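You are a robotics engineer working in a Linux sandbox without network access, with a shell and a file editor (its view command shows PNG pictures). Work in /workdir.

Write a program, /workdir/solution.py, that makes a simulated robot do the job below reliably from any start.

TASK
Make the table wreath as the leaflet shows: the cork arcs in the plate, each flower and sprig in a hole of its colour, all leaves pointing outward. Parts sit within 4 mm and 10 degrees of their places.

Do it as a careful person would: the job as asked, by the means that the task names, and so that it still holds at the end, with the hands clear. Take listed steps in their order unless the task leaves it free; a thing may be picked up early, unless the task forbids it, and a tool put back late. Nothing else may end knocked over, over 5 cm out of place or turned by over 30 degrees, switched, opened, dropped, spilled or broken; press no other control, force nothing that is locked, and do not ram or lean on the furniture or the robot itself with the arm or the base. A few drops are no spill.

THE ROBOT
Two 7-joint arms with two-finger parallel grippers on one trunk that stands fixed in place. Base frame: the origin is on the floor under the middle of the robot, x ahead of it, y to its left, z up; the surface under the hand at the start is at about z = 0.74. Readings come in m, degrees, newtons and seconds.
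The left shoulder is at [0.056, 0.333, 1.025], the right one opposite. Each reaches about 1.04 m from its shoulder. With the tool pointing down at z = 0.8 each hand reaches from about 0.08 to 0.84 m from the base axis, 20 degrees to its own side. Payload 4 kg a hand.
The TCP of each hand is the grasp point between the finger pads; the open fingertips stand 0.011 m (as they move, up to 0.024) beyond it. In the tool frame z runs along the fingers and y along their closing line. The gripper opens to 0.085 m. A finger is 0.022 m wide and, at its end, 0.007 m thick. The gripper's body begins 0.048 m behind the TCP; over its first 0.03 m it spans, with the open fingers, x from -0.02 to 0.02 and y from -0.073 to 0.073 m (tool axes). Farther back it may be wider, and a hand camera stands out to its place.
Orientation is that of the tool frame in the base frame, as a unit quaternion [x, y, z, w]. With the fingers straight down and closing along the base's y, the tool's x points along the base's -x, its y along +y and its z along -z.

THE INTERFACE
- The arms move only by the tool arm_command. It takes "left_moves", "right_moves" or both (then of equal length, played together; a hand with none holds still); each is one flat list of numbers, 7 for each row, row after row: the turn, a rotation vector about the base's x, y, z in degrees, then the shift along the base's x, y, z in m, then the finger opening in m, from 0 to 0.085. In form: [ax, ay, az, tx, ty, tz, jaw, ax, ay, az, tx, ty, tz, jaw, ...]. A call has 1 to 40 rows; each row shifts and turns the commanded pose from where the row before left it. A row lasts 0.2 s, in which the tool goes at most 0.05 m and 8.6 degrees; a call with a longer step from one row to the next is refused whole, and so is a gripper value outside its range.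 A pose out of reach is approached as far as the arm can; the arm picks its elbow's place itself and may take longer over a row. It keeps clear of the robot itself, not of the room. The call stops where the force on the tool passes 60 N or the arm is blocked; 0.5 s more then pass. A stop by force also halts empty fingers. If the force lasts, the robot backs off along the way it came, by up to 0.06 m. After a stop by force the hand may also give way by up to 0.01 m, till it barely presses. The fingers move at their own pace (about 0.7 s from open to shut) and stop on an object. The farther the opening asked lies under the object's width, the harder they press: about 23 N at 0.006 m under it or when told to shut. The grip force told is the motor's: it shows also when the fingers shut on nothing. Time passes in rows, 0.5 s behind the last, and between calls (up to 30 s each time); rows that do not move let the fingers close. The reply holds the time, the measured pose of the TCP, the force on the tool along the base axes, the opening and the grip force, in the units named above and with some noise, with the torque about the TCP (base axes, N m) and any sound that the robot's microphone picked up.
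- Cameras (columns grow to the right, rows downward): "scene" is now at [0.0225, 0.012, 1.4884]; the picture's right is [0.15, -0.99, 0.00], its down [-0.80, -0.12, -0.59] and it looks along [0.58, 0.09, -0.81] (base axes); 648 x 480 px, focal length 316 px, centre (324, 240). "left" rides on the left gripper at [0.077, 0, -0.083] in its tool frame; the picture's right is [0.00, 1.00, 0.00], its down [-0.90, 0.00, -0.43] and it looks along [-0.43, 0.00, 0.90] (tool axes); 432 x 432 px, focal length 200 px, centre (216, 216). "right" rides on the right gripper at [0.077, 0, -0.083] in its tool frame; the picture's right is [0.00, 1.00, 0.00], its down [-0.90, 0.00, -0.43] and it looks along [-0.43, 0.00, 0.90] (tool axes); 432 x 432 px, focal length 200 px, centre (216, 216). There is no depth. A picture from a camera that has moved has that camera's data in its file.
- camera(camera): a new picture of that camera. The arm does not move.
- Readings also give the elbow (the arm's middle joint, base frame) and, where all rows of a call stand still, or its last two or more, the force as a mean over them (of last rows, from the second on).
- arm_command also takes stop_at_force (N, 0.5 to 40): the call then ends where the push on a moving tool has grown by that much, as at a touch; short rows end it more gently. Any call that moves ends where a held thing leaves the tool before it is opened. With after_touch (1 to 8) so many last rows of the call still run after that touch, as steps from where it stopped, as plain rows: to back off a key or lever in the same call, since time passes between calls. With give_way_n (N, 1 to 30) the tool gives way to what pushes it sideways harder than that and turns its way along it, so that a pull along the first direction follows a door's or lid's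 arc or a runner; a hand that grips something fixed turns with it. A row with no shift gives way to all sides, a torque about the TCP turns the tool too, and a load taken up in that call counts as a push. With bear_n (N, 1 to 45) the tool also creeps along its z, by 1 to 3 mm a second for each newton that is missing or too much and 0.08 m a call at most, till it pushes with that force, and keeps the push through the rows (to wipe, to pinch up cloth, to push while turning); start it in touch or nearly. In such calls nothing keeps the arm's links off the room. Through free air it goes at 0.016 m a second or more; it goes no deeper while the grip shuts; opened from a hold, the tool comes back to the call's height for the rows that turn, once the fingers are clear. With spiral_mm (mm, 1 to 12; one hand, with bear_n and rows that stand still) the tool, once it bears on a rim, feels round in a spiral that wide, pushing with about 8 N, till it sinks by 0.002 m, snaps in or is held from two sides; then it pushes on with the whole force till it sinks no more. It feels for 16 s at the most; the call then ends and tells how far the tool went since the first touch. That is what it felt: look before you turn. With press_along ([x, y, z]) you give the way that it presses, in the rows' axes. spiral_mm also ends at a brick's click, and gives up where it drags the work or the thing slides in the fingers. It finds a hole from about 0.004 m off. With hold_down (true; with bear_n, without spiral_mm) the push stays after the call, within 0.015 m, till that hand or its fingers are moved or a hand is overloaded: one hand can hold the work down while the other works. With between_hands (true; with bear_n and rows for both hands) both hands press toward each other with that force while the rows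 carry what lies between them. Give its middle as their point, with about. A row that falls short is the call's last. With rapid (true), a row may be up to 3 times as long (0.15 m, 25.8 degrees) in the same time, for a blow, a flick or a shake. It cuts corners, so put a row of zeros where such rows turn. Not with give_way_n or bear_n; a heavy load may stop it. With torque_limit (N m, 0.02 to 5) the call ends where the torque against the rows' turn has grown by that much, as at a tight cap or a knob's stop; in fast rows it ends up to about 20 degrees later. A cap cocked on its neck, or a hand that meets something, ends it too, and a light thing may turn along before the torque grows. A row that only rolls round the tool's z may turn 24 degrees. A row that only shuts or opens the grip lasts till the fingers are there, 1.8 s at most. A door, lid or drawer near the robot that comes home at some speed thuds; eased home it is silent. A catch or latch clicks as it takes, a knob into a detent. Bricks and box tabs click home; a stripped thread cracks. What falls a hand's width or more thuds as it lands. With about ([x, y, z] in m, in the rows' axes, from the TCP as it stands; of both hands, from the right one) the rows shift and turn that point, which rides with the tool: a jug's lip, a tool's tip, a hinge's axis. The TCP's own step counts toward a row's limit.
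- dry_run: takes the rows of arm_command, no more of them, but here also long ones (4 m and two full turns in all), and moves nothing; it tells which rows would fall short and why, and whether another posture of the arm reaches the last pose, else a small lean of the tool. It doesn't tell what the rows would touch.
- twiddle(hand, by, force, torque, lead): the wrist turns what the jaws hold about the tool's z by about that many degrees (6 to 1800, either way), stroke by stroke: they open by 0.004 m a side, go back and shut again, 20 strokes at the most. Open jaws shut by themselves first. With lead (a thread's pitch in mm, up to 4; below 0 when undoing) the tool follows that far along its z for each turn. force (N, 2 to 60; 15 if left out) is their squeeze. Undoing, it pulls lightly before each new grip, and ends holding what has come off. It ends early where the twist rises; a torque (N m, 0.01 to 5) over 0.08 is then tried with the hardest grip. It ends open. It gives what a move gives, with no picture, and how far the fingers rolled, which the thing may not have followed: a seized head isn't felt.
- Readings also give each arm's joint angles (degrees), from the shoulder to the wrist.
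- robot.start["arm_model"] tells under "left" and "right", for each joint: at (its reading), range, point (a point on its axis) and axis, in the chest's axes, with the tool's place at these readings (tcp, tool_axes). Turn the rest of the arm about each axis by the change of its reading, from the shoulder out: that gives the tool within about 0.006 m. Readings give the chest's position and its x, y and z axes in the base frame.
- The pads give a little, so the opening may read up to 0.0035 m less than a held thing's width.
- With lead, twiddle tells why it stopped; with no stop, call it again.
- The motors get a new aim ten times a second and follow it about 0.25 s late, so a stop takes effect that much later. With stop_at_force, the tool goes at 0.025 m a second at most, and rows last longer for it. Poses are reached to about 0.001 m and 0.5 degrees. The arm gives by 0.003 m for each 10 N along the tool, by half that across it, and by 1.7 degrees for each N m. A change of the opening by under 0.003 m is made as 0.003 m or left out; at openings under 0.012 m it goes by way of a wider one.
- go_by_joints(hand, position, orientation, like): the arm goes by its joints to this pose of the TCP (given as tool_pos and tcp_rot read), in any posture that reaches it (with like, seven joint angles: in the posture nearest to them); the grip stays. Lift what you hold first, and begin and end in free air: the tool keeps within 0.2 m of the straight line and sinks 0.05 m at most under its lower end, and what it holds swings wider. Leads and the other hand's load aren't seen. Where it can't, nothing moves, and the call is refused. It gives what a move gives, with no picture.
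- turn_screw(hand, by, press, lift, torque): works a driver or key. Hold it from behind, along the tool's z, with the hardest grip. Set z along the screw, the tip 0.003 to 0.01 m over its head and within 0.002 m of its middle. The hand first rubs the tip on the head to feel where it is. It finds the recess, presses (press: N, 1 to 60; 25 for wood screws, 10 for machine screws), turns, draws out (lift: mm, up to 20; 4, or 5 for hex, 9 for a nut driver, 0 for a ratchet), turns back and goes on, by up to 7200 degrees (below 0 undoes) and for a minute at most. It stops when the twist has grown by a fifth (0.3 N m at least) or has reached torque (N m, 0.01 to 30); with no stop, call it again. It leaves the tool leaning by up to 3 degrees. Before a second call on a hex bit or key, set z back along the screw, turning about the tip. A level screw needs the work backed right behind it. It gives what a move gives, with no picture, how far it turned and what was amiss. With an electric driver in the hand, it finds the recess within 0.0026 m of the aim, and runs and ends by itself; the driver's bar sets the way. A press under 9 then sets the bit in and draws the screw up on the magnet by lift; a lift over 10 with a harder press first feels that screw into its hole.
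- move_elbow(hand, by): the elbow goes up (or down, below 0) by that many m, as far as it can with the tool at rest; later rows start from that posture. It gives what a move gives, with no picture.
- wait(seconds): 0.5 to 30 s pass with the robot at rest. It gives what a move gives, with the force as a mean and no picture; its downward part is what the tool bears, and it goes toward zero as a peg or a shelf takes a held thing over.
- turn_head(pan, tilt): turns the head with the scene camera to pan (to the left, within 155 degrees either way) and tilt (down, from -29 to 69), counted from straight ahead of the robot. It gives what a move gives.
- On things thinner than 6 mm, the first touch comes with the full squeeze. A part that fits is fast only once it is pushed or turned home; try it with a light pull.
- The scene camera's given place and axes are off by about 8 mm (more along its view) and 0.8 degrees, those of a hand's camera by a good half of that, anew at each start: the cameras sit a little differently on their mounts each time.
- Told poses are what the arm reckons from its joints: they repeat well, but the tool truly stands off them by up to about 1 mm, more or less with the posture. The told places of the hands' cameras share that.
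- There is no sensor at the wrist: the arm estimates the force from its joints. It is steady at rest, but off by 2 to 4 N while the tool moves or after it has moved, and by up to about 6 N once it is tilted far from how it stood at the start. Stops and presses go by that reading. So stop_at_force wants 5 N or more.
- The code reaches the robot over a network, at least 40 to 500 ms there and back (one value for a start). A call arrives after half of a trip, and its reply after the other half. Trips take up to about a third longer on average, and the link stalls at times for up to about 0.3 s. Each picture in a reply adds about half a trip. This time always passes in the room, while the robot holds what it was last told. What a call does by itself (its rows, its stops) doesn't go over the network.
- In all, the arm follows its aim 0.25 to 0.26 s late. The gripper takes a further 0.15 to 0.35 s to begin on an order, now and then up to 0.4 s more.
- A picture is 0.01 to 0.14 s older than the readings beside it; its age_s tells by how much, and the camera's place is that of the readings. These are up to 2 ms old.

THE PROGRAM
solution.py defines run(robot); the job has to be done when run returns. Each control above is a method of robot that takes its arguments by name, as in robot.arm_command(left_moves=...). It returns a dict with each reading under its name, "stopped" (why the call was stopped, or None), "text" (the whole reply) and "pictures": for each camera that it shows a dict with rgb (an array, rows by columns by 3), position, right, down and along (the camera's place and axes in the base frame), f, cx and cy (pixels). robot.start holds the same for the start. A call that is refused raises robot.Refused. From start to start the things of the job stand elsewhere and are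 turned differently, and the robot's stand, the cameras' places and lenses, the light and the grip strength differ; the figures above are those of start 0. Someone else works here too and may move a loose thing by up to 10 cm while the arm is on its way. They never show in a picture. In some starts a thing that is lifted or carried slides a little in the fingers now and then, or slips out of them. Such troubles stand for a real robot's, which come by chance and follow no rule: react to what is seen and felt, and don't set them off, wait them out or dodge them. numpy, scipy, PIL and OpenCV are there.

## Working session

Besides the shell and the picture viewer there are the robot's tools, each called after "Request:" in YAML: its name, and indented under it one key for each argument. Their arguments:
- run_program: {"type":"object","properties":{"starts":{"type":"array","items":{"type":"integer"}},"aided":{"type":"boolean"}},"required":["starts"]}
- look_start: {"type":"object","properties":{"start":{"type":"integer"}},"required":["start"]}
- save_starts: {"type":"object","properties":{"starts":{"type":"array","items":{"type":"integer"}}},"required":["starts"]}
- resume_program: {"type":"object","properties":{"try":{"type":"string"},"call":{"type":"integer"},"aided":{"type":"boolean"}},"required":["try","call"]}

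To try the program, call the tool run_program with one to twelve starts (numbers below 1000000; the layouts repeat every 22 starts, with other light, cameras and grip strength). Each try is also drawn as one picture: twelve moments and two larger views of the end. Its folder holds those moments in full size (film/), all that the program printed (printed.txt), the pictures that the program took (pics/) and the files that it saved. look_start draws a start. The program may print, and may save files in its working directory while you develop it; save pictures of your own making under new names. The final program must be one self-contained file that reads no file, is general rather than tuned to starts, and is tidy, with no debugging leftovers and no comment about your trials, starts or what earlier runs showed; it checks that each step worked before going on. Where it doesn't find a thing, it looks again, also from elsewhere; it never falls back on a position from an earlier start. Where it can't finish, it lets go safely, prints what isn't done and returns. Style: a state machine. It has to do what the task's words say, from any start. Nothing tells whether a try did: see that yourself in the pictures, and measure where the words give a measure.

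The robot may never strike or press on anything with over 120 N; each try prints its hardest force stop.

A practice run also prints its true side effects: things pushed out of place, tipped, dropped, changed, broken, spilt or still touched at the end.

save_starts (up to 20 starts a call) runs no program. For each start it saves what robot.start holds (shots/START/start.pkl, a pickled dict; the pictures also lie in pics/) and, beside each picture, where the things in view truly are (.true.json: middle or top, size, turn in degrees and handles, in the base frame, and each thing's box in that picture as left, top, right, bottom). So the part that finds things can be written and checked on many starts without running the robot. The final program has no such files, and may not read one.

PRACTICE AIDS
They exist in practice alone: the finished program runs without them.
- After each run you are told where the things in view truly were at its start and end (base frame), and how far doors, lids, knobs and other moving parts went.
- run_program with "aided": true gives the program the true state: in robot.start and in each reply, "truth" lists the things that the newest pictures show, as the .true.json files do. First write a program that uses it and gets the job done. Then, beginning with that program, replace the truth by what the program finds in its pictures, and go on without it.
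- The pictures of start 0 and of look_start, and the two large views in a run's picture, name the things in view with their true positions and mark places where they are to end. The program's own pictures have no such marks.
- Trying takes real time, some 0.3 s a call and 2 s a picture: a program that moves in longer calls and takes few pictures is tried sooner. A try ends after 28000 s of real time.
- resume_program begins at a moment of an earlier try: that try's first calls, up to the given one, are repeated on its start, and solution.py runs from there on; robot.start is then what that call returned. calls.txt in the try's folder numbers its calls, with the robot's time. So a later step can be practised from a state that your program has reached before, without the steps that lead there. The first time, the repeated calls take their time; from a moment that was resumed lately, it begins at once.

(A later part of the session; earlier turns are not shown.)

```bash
        direct = {one: np.min([self.planting_table(one, kind, hole) + cost
                               for hole, cost in self.courtesy(one, kind).items()], 0) for one in self.hands}
        back_again = 2 * HANDOVER_COST + direct[hand].min()
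        across = HANDOVER_COST + direct[hand.other].min()
        return np.array([min(cost, back_again + 1, across + 2 * HANDOVER_COST) if grasp.family == "crown"
                         else min(across, back_again) + grasp.cost for grasp, cost in zip(GRASPS[kind], direct[hand])])

    def part_move(self, part, least):
        grasps = GRASPS[part.kind]
        access = self.access(part.pose, grasps, self.bench.obstacles(part.middle, but=part), least)
        cost, move = self.choose(part.pose, grasps, access, lambda hand: self.prospects(hand, part.kind))
        if move is None:
            raise Setback(f"no way to take the {part.kind.name}")
        print("  pick", move.hand.name, move.grasp.family, move.grasp.lean, round(cost, 1), "access", access[[g is move.grasp for g in grasps]].round(1), move.posture.round())  # DEV
        return move

    def adjusting_move(self, hole):
        """The way to take a planted part by its crown, so as to set it right."""
        part = self.bench.planted[hole]
        grasps = [grasp for grasp in GRASPS[part.kind] if grasp.family == "crown" and abs(grasp.lean) <= 30]
        access = self.access(part.pose, grasps, self.bench.obstacles(part.middle, but=part), -MM)
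        targets = [self.bench.seat(hole) @ grasp.tool for grasp in grasps]
        move = self.choose(part.pose, grasps, access + [grasp.cost for grasp in grasps],
                           lambda hand: self.planting_costs(hand, part.kind, hole, targets))[1]
        if move is None:
            raise Setback(f"no way to set the {part.kind.name} right")
        return move

    def planting(self, held):
        """The hole for a held part and the part's pose in it, or None where this hold reaches none."""
        if held.grasp.family != "crown":
            return None
        best = (8 + HANDOVER_COST, None)
        for hole, courtesy in self.courtesy(held.hand, held.kind).items():
            seats = [self.bench.seat(hole) @ pose(axes=turn(Z, yaw))
                     for yaw in range(0, 360, 360 if held.kind.leafy else 20)]
            costs = self.planting_costs(held.hand, held.kind, hole, [seat @ inverse(held.pose) for seat in seats])
            if costs.min() + courtesy < best[0]:
                best = (costs.min() + courtesy, (hole, seats[costs.argmin()]))
        return best[1]

    def handover(self, held):
        """The giver's posture at the station, and the way in which the other hand takes the part there."""
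        giver, taker, grasps = held.hand, held.hand.other, GRASPS[held.kind]
        spun = held.pose if held.kind.leafy else pose(held.pose[:3, 3], frame(held.pose[:3, 2], Y))
        fingers = moved_balls(inverse(spun), box_edges(gripper_boxes(held.grasp.width + 0.008)))
        costs = self.prospects(taker, held.kind)
        for k in np.flatnonzero(np.isfinite(costs)):
            gap = min(clearance(drawn_back(grasps[k].tool, back), sweep(grasps[k]), fingers, 6 * MM)
                      for back in (0, 0.02, 0.045))
            costs[k] += tightness(gap, 0.3 * MM, 6 * MM)
        takes = [k for k in np.argsort(costs)[:24] if costs[k] < costs.min() + 2 * HANDOVER_COST + 2]
        gives = []
        for aside, pitch, roll in itertools.product((-20, 10, 40), (0, 22, 45, 68), range(0, 360, 30)):
            axes = turn(Z, -giver.side * (90 - aside)) @ turn(Y, pitch) @ frame(X, Y) @ turn(Z, roll)
            middle = self.station + (0.04 if pitch < 30 else 0) * Z
            gives.append(pose(middle - axes @ apply(spun, held.kind.middle), axes))
        postures, strains = giver.arm.solve(gives)
        easy = unit([0.3, -taker.side, -1])
        pairs = [(0.6 * strains[g] + costs[k], g, k, gives[g] @ spun @ grasps[k].tool)
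                 for g in np.flatnonzero(np.isfinite(strains)) for k in takes
                 if self.pilot.room(giver, gives[g], self.bench.leaflet) >= 0]
        pairs = sorted(pairs, key=lambda pair: pair[0] + (angle_between(pair[3][:3, 2], easy) / 35) ** 2)[:250]
        pairs = [pair for pair in pairs if headroom(pair[3], sweep(grasps[pair[2]])) > FLIGHT
                 and clearance(pair[3], sweep(grasps[pair[2]]), self.bench.leaflet) > 0.015]
        if pairs:
            waits, strains = taker.arm.solve([drawn_back(pair[3], 0.075) for pair in pairs])
            strains = np.maximum(strains, taker.arm.refine(np.array([pair[3] for pair in pairs]), waits, False)[1])
            totals = 0.6 * strains + [pair[0] for pair in pairs]
            if np.isfinite(totals.min()):
                _, g, k, target = pairs[totals.argmin()]
                print("  handover", grasps[k].family, grasps[k].lean, totals.min().round(1), costs[k].round(1), postures[g].round(), waits[totals.argmin()].round())  # DEV
                return postures[g], spun, Move(taker, grasps[k], target, waits[totals.argmin()])
        raise Setback("no way to hand the part over")
E
cat > src/z_job.py <<'E'

# ---------------------------------------------------------------- the job

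# Where each hand looks in a survey: x, y outward from the plate, and the view's azimuth (outward) and elevation.
SURVEY = ((0.70, 0.12, 0, 60), (0.76, 0.36, 30, 58), (0.56, 0.45, 60, 66), (0.52, 0.24, 110, 66),
          (0.36, 0.38, 150, 72), (0.48, 0.26, 200, 66), (0.34, 0.08, 240, 72))
WREATH_VIEWS = ((220, 68), (140, 72), (60, 66), (-30, 52), (-90, 28))
MOST_SETBACKS = 60


def fit_held_arc(view, tool, guess):
    """A held arc's pose in the tool frame from its rings, or None."""
    arc = tool @ guess
    rings = measure_rings(view, arc)
    if len(rings) < 3:
        near = [found for found in find_arcs(view, arc[2, 3]) if same_arc(found, arc)]
        rings = measure_rings(view, near[0]) if near else {}
    if len(rings) < 3:
        return None
    pixels = view.project(np.array(list(rings.values())))[0]
    spread = np.array([5 * MM, 1 * MM, 2 * MM, 0.01, 0.08, 0.04])

    def slid(x):
        return pose((x * spread)[:3], Rotation.from_rotvec((x * spread)[3:]).as_matrix()) @ guess

    def residuals(x):
        return np.append((view.project(apply(tool @ slid(x), HOLES[list(rings)]))[0] - pixels) / 0.25, x)

    return slid(least_squares(residuals, np.zeros(6)).x)


class Job:
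    """The state machine.  Each state is a method that does one step, checks it and returns the next state."""

    def __init__(self, robot):
        self.rig, self.bench = Rig(robot), Bench()
        self.pilot = Pilot(self.bench)
        self.planner = Planner(self.rig, self.bench, self.pilot)
        self.hands = list(self.rig.hands.values())
        self.held, self.slot, self.own_view = None, None, None
        self.surveys, self.setbacks, self.tries_with_held = 0, 0, 0
        self.survey_due, self.wreath_measured = True, False
        self.reviewed, self.adjustments, self.awry = set(), {}, []
        self.trouble_spots = []

    def run(self):
        state = self.choose
        while state:
            print(state.__name__)  # DEV
            try:
                state = state()
            except (Setback, self.rig.robot.Refused, np.linalg.LinAlgError) as setback:
                print(f"{state.__name__}: {setback}")
                self.setbacks += 1
                state = None if state == self.finish else self.recover if self.setbacks < MOST_SETBACKS else self.finish
        self.report()

    # ---- helpers

    def take_turn(self, hand):
        self.pilot.rest(hand.other)
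        return hand

    def hold(self, held):
        self.held = held
        for hand in self.hands:
            hand.load = np.zeros((0, 4))
        if held:
            held.hand.load = moved_balls(held.pose, held.kind.balls if held.kind else arc_balls())

    @staticmethod
    def grips(hand, grasp):
        return hand.jaw == 0 and max(0.6 * grasp.width, 1.2 * MM) - 1.5 * MM * (grasp.family == "stem") \
            < hand.opening < grasp.width + 5 * MM

    def check_hold(self):
        if not self.grips(self.held.hand, self.held.grasp):
            raise Setback("the thing has left the fingers")

    def troubles_at(self, place):
        return sum(length((place - spot)[:2]) < 0.035 for spot in self.trouble_spots)

    def least_gap(self, place):
        """The room that the fingers must have there: less each time that taking a thing has failed."""
        return MM * (0.5 - 1.5 * min(self.troubles_at(place) - 1, 4))

    def wait_over(self, move):
        self.take_turn(move.hand).grip(move.grasp.wide)
        self.pilot.travel(move.hand, move.posture)
        return self.pilot.look(move.hand)

    def close_on(self, move, target):
        """Brings the open fingers round a thing and shuts them; draws back where that goes wrong."""
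        hand, grasp = move.hand, move.grasp
        if hand.line(drawn_back(target, 0.035), step=0.025) and hand.line(target, step=5 * MM, stop_at_force=9):
            hand.settle(target, 0.6 * MM)
            hand.grip(0)
            print("  gripped", grasp.family, hand.opening, np.round(difference(hand.tool, target)[0] / MM, 1))  # DEV
            if self.grips(hand, grasp):
                return
            hand.grip(max(grasp.wide, hand.opening + 6 * MM))
        self.planner.failed.append(target)
        self.pilot.rise(hand, 0.035)
        raise Setback(f"the fingers did not get round the {grasp.family}")

    def let_go(self, spare=8 * MM, back=0.03):
        hand = self.held.hand
        hand.grip(hand.opening + spare)
        self.hold(None)
        self.pilot.rise(hand, back)

    @staticmethod
    def press_down(hand, target, beyond):
        """Lowers the hand gently to the target and a little beyond; tells how far over it something bore it."""
        hand.line(shifted(target, -beyond * Z), step=2 * MM, stop_at_force=6)
        return hand.tool[2, 3] - target[2, 3]

    def views_of_wreath(self, hands, angles):
        views = []
        for hand in hands:
            self.take_turn(hand)
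            views += [self.pilot.look_along(hand, self.bench.plate[:3, 3], 0.24, elevation, hand.side * azimuth)
                      for azimuth, elevation in angles]
        for view in views:
            view.blank(self.bench.leaflet)
        return views

    def spot_from_afar(self):
        """Roughly where the plate is, by the head's camera, which looks round if need be."""
        pan, tilt = self.rig.readings["head pan, tilt"]
        for aside in (0, 25, -25):
            if aside:
                self.rig.readings = self.rig.robot.turn_head(pan=pan + aside, tilt=tilt)
            view = self.rig.look("scene")
            plate = spot_plate([view])
            if plate is not None:
                return view, plate
        raise Setback("no plate in sight")

    def find_plate_again(self, hand):
        """Locates the plate afresh with a free hand, after it has not been where it was."""
        self.take_turn(hand)
        self.pilot.rest(hand)
        plate = self.spot_from_afar()[1]
        self.bench.locate_plate(self.pilot.look_round(hand, plate, 0.25, 70, 3))

    # ---- states

    def choose(self):
        """Picks the next step in the leaflet's order."""
        bench = self.bench
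        if self.survey_due:
            return self.survey
        if len(bench.seated_arcs) < 4:
            return self.fetch_arc
        if not self.wreath_measured:
            return self.measure_wreath
        for kind in KINDS:
            if bench.free_holes(kind):
                return self.fetch_part
            if kind not in self.reviewed and kind is not ROSE:
                return self.review
        return self.finish

    def survey(self):
        """Looks over the whole table, each time from somewhat other places."""
        bench, pilot, first = self.bench, self.pilot, not self.rig.sightings
        for hand in self.hands:
            pilot.rest(hand)
        scene, plate = self.spot_from_afar()
        if first and (leaflet := find_leaflet([scene], plate)) is not None:
            bench.leaflet = leaflet_balls(leaflet)
        shift = 0.04 * heading(137.5 * self.surveys) * min(self.surveys, 1)
        self.surveys += 1
        views = []
        for hand in self.hands:
            self.take_turn(hand)
            views += [pilot.look_along(hand, shift + (x, plate[1] + hand.side * y, TABLE), 0.35, elevation,
                                       hand.side * azimuth) for x, y, azimuth, elevation in SURVEY]
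        if first:
            self.rig.calibrate(views, TABLE + ARC_HEIGHT)
        if (leaflet := find_leaflet(views, plate)) is not None:
            bench.leaflet = leaflet_balls(leaflet)
        for view in views:
            view.blank(bench.leaflet)
        bench.racks = find_racks(views) or bench.racks
        bench.locate_plate(views)
        bench.loose_arcs = bench.locate_arcs(views) if len(bench.seated_arcs) < 4 else []
        bench.draw_relief()
        bench.loose_parts = []
        bench.locate_parts(views, np.array([np.mean(SEARCH_X), bench.plate[1, 3], TABLE]), (0.4, 0.59))
        print("  survey", bench.plate[:2, 3], bearing(bench.plate[:3, 0]), len(bench.loose_arcs), len(bench.racks), [sum(p.kind is k for p in bench.loose_parts) for k in KINDS])  # DEV
        self.survey_due = False
        return self.choose

    def fetch_arc(self):
        bench, planner = self.bench, self.planner
        if not bench.loose_arcs:
            self.survey_due = True
            raise Setback("no loose arc is known")
        far_first = sorted(range(4), key=lambda slot: -apply(bench.slot(slot), ARC_MIDDLE)[0])
        slots = [slot for slot in far_first[:2 if len(bench.seated_arcs) < 2 else 4] if slot not in bench.seated_arcs]
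        arc, self.slot, move = planner.arc_move(bench.loose_arcs, slots, MM * (0.5 - min(self.setbacks, 5)))
        hand = self.take_turn(move.hand)
        bench.locate_plate([self.pilot.look_along(hand, bench.plate[:3, 3], 0.2, 80, hand.side * azimuth)
                            for azimuth in (60, 150)])
        view = self.wait_over(move)
        bench.loose_arcs = [other for other in bench.loose_arcs if other is not arc]
        seen = refit_arc([view], arc)
        if seen is None or not same_arc(seen, arc, 6 * MM):
            self.survey_due = True
            raise Setback("the arc is not where it was")
        self.survey_due = True
        self.close_on(move, seen @ move.grasp.tool)
        self.survey_due, self.tries_with_held = False, 0
        self.hold(Held(hand, None, move.grasp, inverse(hand.tool) @ seen))
        bench.draw_relief()
        self.pilot.rise(hand)
        self.check_hold()
        return self.seat_arc

    def seat_arc(self):
        bench, held, hand = self.bench, self.held, self.take_turn(self.held.hand)
        self.pilot.go(hand, [shifted(bench.slot(self.slot) @ inverse(held.pose), 0.076 * Z)])
        self.check_hold()
        hand.line(shifted(bench.slot(self.slot) @ inverse(held.pose), 0.045 * Z))
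        view = self.pilot.look(hand)
        in_hand = fit_held_arc(view, hand.tool, held.pose)
        if in_hand is None:
            raise Setback("the held arc's rings don't show")
        self.hold(held._replace(pose=in_hand))
        view.block(apply(hand.tool, hand.load[:, None, :3] + 0.016 * CORNERS).reshape(-1, 3))
        middle = fit_plate_middle([view], bench.plate[:3, 3])
        print("  arc in hand", np.round(difference(held.pose, in_hand)[0] / MM, 1), difference(held.pose, in_hand)[1].round(1), "plate", None if middle is None else ((middle - bench.plate[:3, 3]) / MM).round(1))  # DEV
        if (middle is None and not self.tries_with_held) or (
                middle is not None and length((middle - bench.plate[:3, 3])[:2]) > 2.5 * MM):
            self.pilot.rise(hand)
            self.find_plate_again(hand.other)
            raise Setback("the plate was not where it had been")
        for nudge in MM * np.array([0 * X, Y, -Y, X, -X]):
            target = bench.slot(self.slot) @ pose(nudge) @ inverse(in_hand)
            hand.settle(shifted(target, 0.012 * Z))
            over = self.press_down(hand, target, 2 * MM)
            print("  arc over", round(over / MM, 1), self.rig.readings["stopped"])  # DEV
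            if over < 2 * MM:
                break
            hand.line(shifted(target, 0.014 * Z))
            if (in_hand := fit_held_arc(self.pilot.look(hand), hand.tool, in_hand)) is None:
                raise Setback("the arc has slid in the fingers")
        else:
            raise Setback("the arc does not go into its place")
        self.let_go()
        return self.check_arc

    def check_arc(self):
        bench, slot = self.bench, self.bench.slot(self.slot)
        hand = min(self.hands, key=lambda one: length(one.tool[:3, 3] - slot[:3, 3]))
        hand.grip(OPEN)
        self.survey_due = True
        arc = refit_arc([self.pilot.look(hand)], slot)
        print("  arc seated", None if arc is None else (apply(inverse(slot) @ arc, HOLES[[0, 3]]) - HOLES[[0, 3]])[:, :2].ravel().round(4) / MM)  # DEV
        if arc is None or length(apply(arc, HOLES) - apply(slot, HOLES)).max() > 3 * MM:
            raise Setback("the arc does not sit in its place")
        self.survey_due = False
        bench.seated_arcs[self.slot] = arc
        bench.draw_relief()
        return self.choose

    def measure_wreath(self):
        """Measures the holes with both hands, which also ties the hands' calibrations together."""
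        bench = self.bench
        views = self.views_of_wreath(self.hands, WREATH_VIEWS)
        self.rig.calibrate(views, CORK_TOP)
        bench.locate_plate(views)
        arcs = {slot: refit_arc(views, arc) for slot, arc in bench.seated_arcs.items()}
        bench.seated_arcs = {slot: arc for slot, arc in arcs.items() if arc is not None}
        print("  wreath", bench.plate[:2, 3], bearing(bench.plate[:3, 0]), [(hand.joint_offsets.round(2), (self.rig.mounts[hand.name][:3, 3] / MM).round(1)) for hand in self.hands])  # DEV
        if len(bench.seated_arcs) < 4:
            self.survey_due = True
            raise Setback("an arc is not in its place")
        bench.draw_relief()
        self.wreath_measured = True
        return self.choose

    def fetch_part(self):
        bench, kind = self.bench, next(kind for kind in KINDS if self.bench.free_holes(kind))
        known = [part for part in bench.loose_parts if part.kind is kind]
        if not known:
            self.survey_due = True
            raise Setback(f"no loose {kind.name} is known")
        wanted = min(known, key=lambda part: self.troubles_at(part.middle) + length(part.middle - bench.plate[:3, 3]))
        looks = 2 + min(self.troubles_at(wanted.middle), 1)
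        self.trouble_spots.append(wanted.middle)
        views = self.pilot.look_round(self.take_turn(self.planner.hand_for(wanted.middle)), wanted.centre, 0.16, 55, looks)
        bench.locate_parts(views, wanted.middle, (0.05, 0.05))
        near = [part for part in bench.loose_parts if part.kind is kind and length(part.middle - wanted.middle) < 0.05]
        if not near:
            raise Setback(f"the {kind.name} is not where it was")
        part = min(near, key=lambda part: length(part.middle - wanted.middle))
        move = self.planner.part_move(part, self.least_gap(wanted.middle))
        last = Silhouette(self.wait_over(move), kind, part.middle)
        seen = Fitter([last] + silhouettes_of(views, kind, part.middle), bench).refine(part.pose)
        fit = Fitter([last], bench).judge(seen)
        print("  part", kind.name, part.middle.round(4), round(part.tilt), np.round(fit[1:], 2), np.round(difference(part.pose, seen)[0] / MM, 1), difference(part.pose, seen)[1].round(1))  # DEV
        if fit.missed > 0.25 or fit.seen < 0.3 or length(Part(kind, seen).balls - part.balls).max() > 7 * MM:
            raise Setback(f"the {kind.name} does not lie as it seemed to")
        self.close_on(move, seen @ move.grasp.tool)
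        bench.loose_parts = [other for other in bench.loose_parts if other is not part]
        self.hold(Held(move.hand, kind, move.grasp, inverse(move.hand.tool) @ seen))
        self.tries_with_held = 0
        self.pilot.rise(move.hand)
        self.check_hold()
        self.trouble_spots = [spot for spot in self.trouble_spots if length(spot - wanted.middle) > 0.02]
        return self.carry

    def carry(self):
        """Decides what to do with the thing in the hand."""
        self.check_hold()
        self.tries_with_held += 1
        if self.tries_with_held > 8:
            return self.put_down
        if not self.held.kind:
            return self.seat_arc
        return self.inspect if self.planner.planting(self.held) else self.hand_over

    def refit_held(self, sights):
        """Fits the held part anew to views, each given with the holding tool's pose at the time."""
        held = self.held
        middle = apply(held.pose, held.kind.middle)
        fitter = Fitter([Silhouette(view, held.kind, middle, tool) for view, tool in sights])
        fit = fitter.best(slipped_poses(held.kind, held.pose, (tip_reach(held.grasp.width) - 6 * MM) * Z), 3)
        print("  held", np.round(fit[1:], 2), np.round(difference(held.pose, fit.pose)[0] / MM, 1), difference(held.pose, fit.pose)[1].round(1), [np.round(Fitter([s]).judge(fit.pose)[2:], 2) for s in fitter.silhouettes])  # DEV
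        if fit.missed > 0.18 or fit.seen < 0.2:
            raise Setback(f"the held {held.kind.name} does not show clearly")
        self.hold(held._replace(pose=fit.pose))

    def hand_over(self):
        giver, kind = self.take_turn(self.held.hand), self.held.kind
        posture, spun, move = self.planner.handover(self.held)
        self.hold(self.held._replace(pose=spun))
        taker = move.hand
        self.pilot.travel(giver, posture)
        self.check_hold()
        taker.grip(move.grasp.wide)
        self.pilot.travel(taker, move.posture)
        self.refit_held([(self.rig.look(hand.name), giver.tool) for hand in (giver, taker)])
        if length(moved_balls(spun, kind.balls) - giver.load).max() > 7 * MM:
            return self.carry
        part = giver.tool @ self.held.pose
        self.close_on(move, part @ move.grasp.tool)
        giver.grip(giver.opening + 0.011)
        self.hold(Held(taker, kind, move.grasp, inverse(taker.tool) @ part))
        giver.line(drawn_back(giver.aim, 0.04), drawn_back(giver.aim, 0.1), step=0.02)
        return self.carry

    def inspect(self):
        """Has the other hand look at the stem from two sides, to know how the part sits in the fingers."""
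        held, station = self.held, self.planner.station
        hand, watcher = held.hand, held.hand.other
        seat = self.planner.planting(held)[1]
        yaws = np.arange(-180, 180, 15)
        stands = [pose(station - held.kind.middle, turn(Z, yaw) @ seat[:3, :3]) @ inverse(held.pose) for yaw in yaws]
        if length(hand.tool[:3, 3] - station) > 0.1:
            self.take_turn(hand)
        self.pilot.aim_camera(watcher, station - 0.02 * Z, 0.19 + 0.02 * (self.tries_with_held % 3 == 0), 8,
                              lambda azimuth: abs(wrap(azimuth + watcher.side * 95)) / 15)
        first = yaws[self.pilot.go(hand, stands, np.abs(np.abs(yaws) - 90) / 25)]
        sights = [(self.rig.look(watcher.name), hand.tool)]
        self.pilot.go(hand, stands, np.abs(yaws) / 40 + np.maximum(70 - np.abs(wrap(yaws - first, 180)), 0) / 4)
        self.check_hold()
        self.own_view = self.rig.look(hand.name)
        self.refit_held(sights + [(self.rig.look(watcher.name), hand.tool), (self.own_view, hand.tool)])
        return self.plant if self.planner.planting(self.held) else self.carry

    def slide_since(self, earlier, view):
        return picture_shift(earlier, view, apply(self.held.hand.tool, self.held.hand.load[:, :3]))

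    def plant(self):
        bench, held, hand = self.bench, self.held, self.take_turn(self.held.hand)
        hole, seat = self.planner.planting(held)
        target = seat @ inverse(held.pose)
        self.pilot.go(hand, [shifted(target, (HOVER + HOLE_DEPTH) * Z)])
        self.check_hold()
        view = self.rig.look(hand.name)
        if self.slide_since(self.own_view, view) > 1.0 * MM:
            raise Setback(f"the {held.kind.name} has slid in the fingers")
        offsets = bench.ring_offsets([view])
        near = [offset for other, offset in offsets.items() if length(bench.mouth(other) - bench.mouth(hole)) < 0.08]
        print("  rings", hole, {k: (v[:2] / MM).round(1).tolist() for k, v in offsets.items()})  # DEV
        offset = offsets.get(hole, np.median(near, 0) if near else None)
        if offset is None or length(offset) > 3.5 * MM:
            before = bench.mouth(hole)
            self.find_plate_again(hand.other)
            if length(bench.mouth(hole) - before) > 2 * MM:
                raise Setback("the plate was not where it had been")
            self.take_turn(hand)
            self.pilot.go(hand, [shifted(target, (HOVER + HOLE_DEPTH) * Z)])
            offset = bench.mouth(hole) - before
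        target = shifted(target, offset)
        hand.settle(shifted(target, (HOLE_DEPTH + 4 * MM) * Z))
        over = self.press_down(hand, target, 1.5 * MM)
        slide = self.slide_since(view, self.rig.look(hand.name))
        print("  over", round(over / MM, 1), self.rig.readings["stopped"], "slide", round(slide / MM, 1), "lateral", (difference(hand.tool, target)[0] / MM).round(1))  # DEV
        self.check_hold()
        if over > 4 * MM or slide > 3.5 * MM:
            raise Setback(f"the {held.kind.name} did not go into its hole")
        self.let_go()
        bench.planted[hole] = Part(held.kind, shifted(seat, offset))
        self.slot = hole
        return self.check_planted

    def examine(self, views, hole):
        """Fits the part that should be in the hole; tells whether it is there and how far it is off its place."""
        bench, kind = self.bench, self.bench.planted[hole].kind
        seat = bench.seat(hole)
        silhouettes = silhouettes_of(views, kind, apply(seat, kind.middle))
        if not silhouettes:
            return False, 0.0, 0.0
        guesses = [seat @ pose(axes=turn(Z, yaw)) for yaw in range(0, 360, 10 if kind.leafy else 360)]
        fit = Fitter(silhouettes, bench).best(guesses, 1)
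        part = Part(kind, fit.pose if kind.leafy else shifted(seat, apply(fit.pose, kind.middle) - apply(seat, kind.middle)))
        off = part.middle - apply(seat, kind.middle)
        twist = wrap(bearing(part.pose[:3, 0]) - bearing(seat[:3, 0]))
        print("  examine", hole, kind.name, np.round(fit[1:], 2), (off / MM).round(1), round(twist, 1), round(part.tilt, 1))  # DEV
        there = fit.seen > 0.35 and fit.missed < 0.25 and length(off) < 0.012
        if there and len(silhouettes) > 1:
            bench.planted[hole] = part
        return there, length(off), abs(twist)

    def check_planted(self):
        hole, mouth = self.slot, self.bench.mouth(self.slot)
        hand = min(self.hands, key=lambda one: length(one.tool[:3, 3] - mouth))
        hand.grip(OPEN)
        there, off, _ = self.examine([self.pilot.look(hand)], hole)
        if not there or off > 5 * MM:
            there = self.examine(self.pilot.look_round(hand, mouth, 0.17, 62), hole)[0]
        if not there:
            self.survey_due = True
            raise Setback(f"the {self.bench.planted.pop(hole).kind.name} does not stand in its hole")
        return self.choose

    def review(self):
        """Looks at all that is planted, and lists what is missing or sits awry."""
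        bench = self.bench
        views = self.views_of_wreath(self.hands, ((60, 68), (150, 72), (230, 68)))
        bench.locate_plate(views)
        final = not any(bench.free_holes(kind) for kind in KINDS)
        self.awry = []
        for hole in list(bench.planted):
            there, off, twist = self.examine(views, hole)
            if not there:
                self.survey_due = True
                del bench.planted[hole]
            elif off > 3.2 * MM or twist > (6.5 if final else 4.5):
                self.awry.append(hole)
        if any(self.adjustments.get(hole, 0) < 2 for hole in self.awry):
            return self.adjust
        if not self.survey_due:
            self.reviewed.add(BUTTERCUP if final else SPRIG)
        return self.choose

    def adjust(self):
        """Turns and presses home each part that sits awry."""
        for hole in [hole for hole in self.awry if self.adjustments.get(hole, 0) < 2]:
            self.adjustments[hole] = self.adjustments.get(hole, 0) + 1
            part, move = self.bench.planted[hole], self.planner.adjusting_move(hole)
            hand = move.hand
            self.wait_over(move)
            self.close_on(move, move.target)
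            target = self.bench.seat(hole) @ move.grasp.tool
            hand.settle(shifted(target, max(hand.tool[2, 3] - target[2, 3], 1.5 * MM) * Z))
            self.press_down(hand, target, 1.5 * MM)
            hand.grip(hand.opening + 8 * MM)
            self.pilot.rise(hand, 0.03)
            self.bench.planted[hole] = Part(part.kind, self.bench.seat(hole))
        return self.choose

    def put_down(self):
        """Lays the held thing on the freest spot of the table beside the plate."""
        bench, hand = self.bench, self.take_turn(self.held.hand)
        spots = [bench.plate[:3, 3] + (dx, side * dy, TABLE - CORK_TOP)
                 for dx in (0, 0.05, 0.1) for dy in (0.18, 0.2) for side in (-1, 1)]
        targets, costs = [], []
        for spot, yaw in itertools.product(spots, range(0, 360, 45)):
            T = pose(spot, turn(Z, yaw) @ DOWN @ turn(Y, 0 if self.held.kind else -self.held.grasp.lean))
            load = moved_balls(T, hand.load)
            T = shifted(T, (FLIGHT + 5 * MM - min(headroom(T, hand.boxes), (load[:, 2] - load[:, 3]).min() - TABLE)) * Z)
            gaps = cKDTree(bench.obstacles(spot)[:, :2]).query(load[:, :2])[0] - load[:, 3]
            targets.append(T)
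            costs.append(200 * max(0.03 - gaps.min(), 0))
        self.pilot.go(hand, targets, np.array(costs))
        self.press_down(hand, shifted(hand.tool, -(FLIGHT + 4 * MM) * Z), 0.0)
        self.let_go(0.014)
        self.survey_due = True
        return self.choose

    def recover(self):
        """Gets the hands clear after a setback, and goes on with what is still held."""
        if self.held and not self.grips(self.held.hand, self.held.grasp):
            self.held.hand.grip(self.held.grasp.wide)
            self.hold(None)
            self.survey_due = True
        for hand in self.hands:
            self.pilot.rise(hand)
        return self.carry if self.held else self.choose

    def finish(self):
        if self.held:
            self.put_down()
        for hand in self.hands:
            self.pilot.rise(hand)
            self.pilot.rest(hand)

    def report(self):
        bench = self.bench
        missing = {"arc": 4 - len(bench.seated_arcs)}
        for kind in KINDS:
            missing[kind.name] = 4 * HOLE_COLOURS.count(kind.hole) - sum(p.kind is kind for p in bench.planted.values())
        undone = [f"{count} {name}(s) not in place" for name, count in missing.items() if count]
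        undone += [f"{len(self.awry)} part(s) awry"] if self.awry else []
        print("Not done: " + ", ".join(undone) if undone else "The wreath is made.")


def run(robot):
    Job(robot).run()
E
python3 - <<'E'
s=open('/workdir/exp/rec.py').read()
a=s.index("_run=run")
s=s[:a]+'''_run=run; _print=print
def run(robot):
    import traceback
    r=_Rec(robot); f=open('log.txt','w'); loud=[]
    def p(*a):
        _print('[%d t%.0f r%.0f]'%(r.n,r.t,_tm.time()-r.t0),*a,file=f,flush=True)
        if isinstance(a[0],str) and not a[0].startswith(' ') and (': ' in a[0] or 'wreath is' in a[0]): loud.append('[%d] %s'%(r.n,a[0][:90]))
    globals()['print']=p
    try: _run(r)
    except Exception: f.write(traceback.format_exc()); loud.append(traceback.format_exc()[-600:])
    finally: p('END'); _print(' | '.join(loud[:8]+(['...%d...'%len(loud)]+loud[-2:] if len(loud)>8 else [])),'real %.0f'%(_tm.time()-r.t0))
'''
s=s.replace("print('   [%d] REFUSED'%s.n,name,str(e)[:150])","print('  REFUSED',name,str(e)[:150])").replace("print('   [%d] STOPPED'%s.n,o['stopped'])","print('  STOPPED',name,o['stopped'])")
s=s.replace("            s._put(name,kw,o)\n","            s._put(name,kw,o)\n            if s.n>=_LIMIT: raise KeyError('call limit')\n")
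s=s.replace("class _Rec:","_LIMIT=10**9\nclass _Rec:")
open('/workdir/exp/rec.py','w').write(s)
E
cat > tools/build.sh <<'E'
#!/bin/bash
# build.sh dev [call limit] | build.sh EXPERIMENT | build.sh (final: DEV lines stripped)
cd /workdir; cat src/[a-y]_*.py > solution.py
if [ "$1" = dev ]; then cat src/z_*.py exp/rec.py >> solution.py; [ -n "$2" ] && echo "_LIMIT=$2" >> solution.py
elif [ -n "$1" ]; then cat "$1" exp/rec.py >> solution.py
else cat src/[a-z]_*.py | grep -v '# DEV$' > solution.py; fi
python3 -m py_compile solution.py && wc -l solution.py
E
tools/build.sh dev 330; time python3 -c "
import solution as s
import collections
for k in s.KINDS: print(k.name,len(k.balls),collections.Counter((g.family,abs(g.lean)) for g in s.GRASPS[k]))"; python3 -m pyflakes solution.py 2>&1 | head
```

```text
2153 solution.py
sprig 148 Counter({('crown', 15): 24, ('crown', 30): 24, ('stem', 95): 24, ('stem', 120): 24, ('stem', 150): 24, ('crown', 0): 12, ('stem', 180): 12, ('stem', 78): 4, ('leaf', 25): 4, ('leaf', 50): 4, ('leaf', 75): 4, ('leaf', 100): 4, ('leaf', 0): 2})
rose 75 Counter({('crown', 15): 24, ('crown', 30): 24, ('crown', 45): 24, ('crown', 65): 24, ('crown', 90): 24, ('stem', 95): 24, ('stem', 120): 24, ('stem', 150): 24, ('crown', 0): 12, ('stem', 180): 12})
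buttercup 55 Counter({('crown', 15): 24, ('crown', 30): 24, ('crown', 45): 24, ('crown', 65): 24, ('crown', 90): 24, ('stem', 95): 24, ('stem', 120): 24, ('stem', 150): 24, ('crown', 0): 12, ('stem', 180): 12})
python3.13: No module named pyflakes
real	0m1.857s
user	0m1.772s
sys	0m0.142s
```

```bash
cd /workdir; wc -l src/*; grep -c '^class Job\|^def run\|^class Bench' solution.py; cat tools/build.sh
```

```text
    94 src/a_head.py
    71 src/b_kin.py
    63 src/b_tool.py
   131 src/c_vision.py
   198 src/d_bench.py
   189 src/e_rig.py
   336 src/f_parts.py
   139 src/f_world.py
   113 src/g_travel.py
   259 src/h_plan.py
   525 src/z_job.py
  2118 total
4
#!/bin/bash
# build.sh dev [call limit] | build.sh EXPERIMENT | build.sh (final: DEV lines stripped)
cd /workdir; cat src/[a-y]_*.py > solution.py
if [ "$1" = dev ]; then cat src/z_*.py exp/rec.py >> solution.py; [ -n "$2" ] && echo "_LIMIT=$2" >> solution.py
elif [ -n "$1" ]; then cat "$1" exp/rec.py >> solution.py
else cat src/[a-z]_*.py | grep -v '# DEV$' > solution.py; fi
python3 -m py_compile solution.py && wc -l solution.py
```

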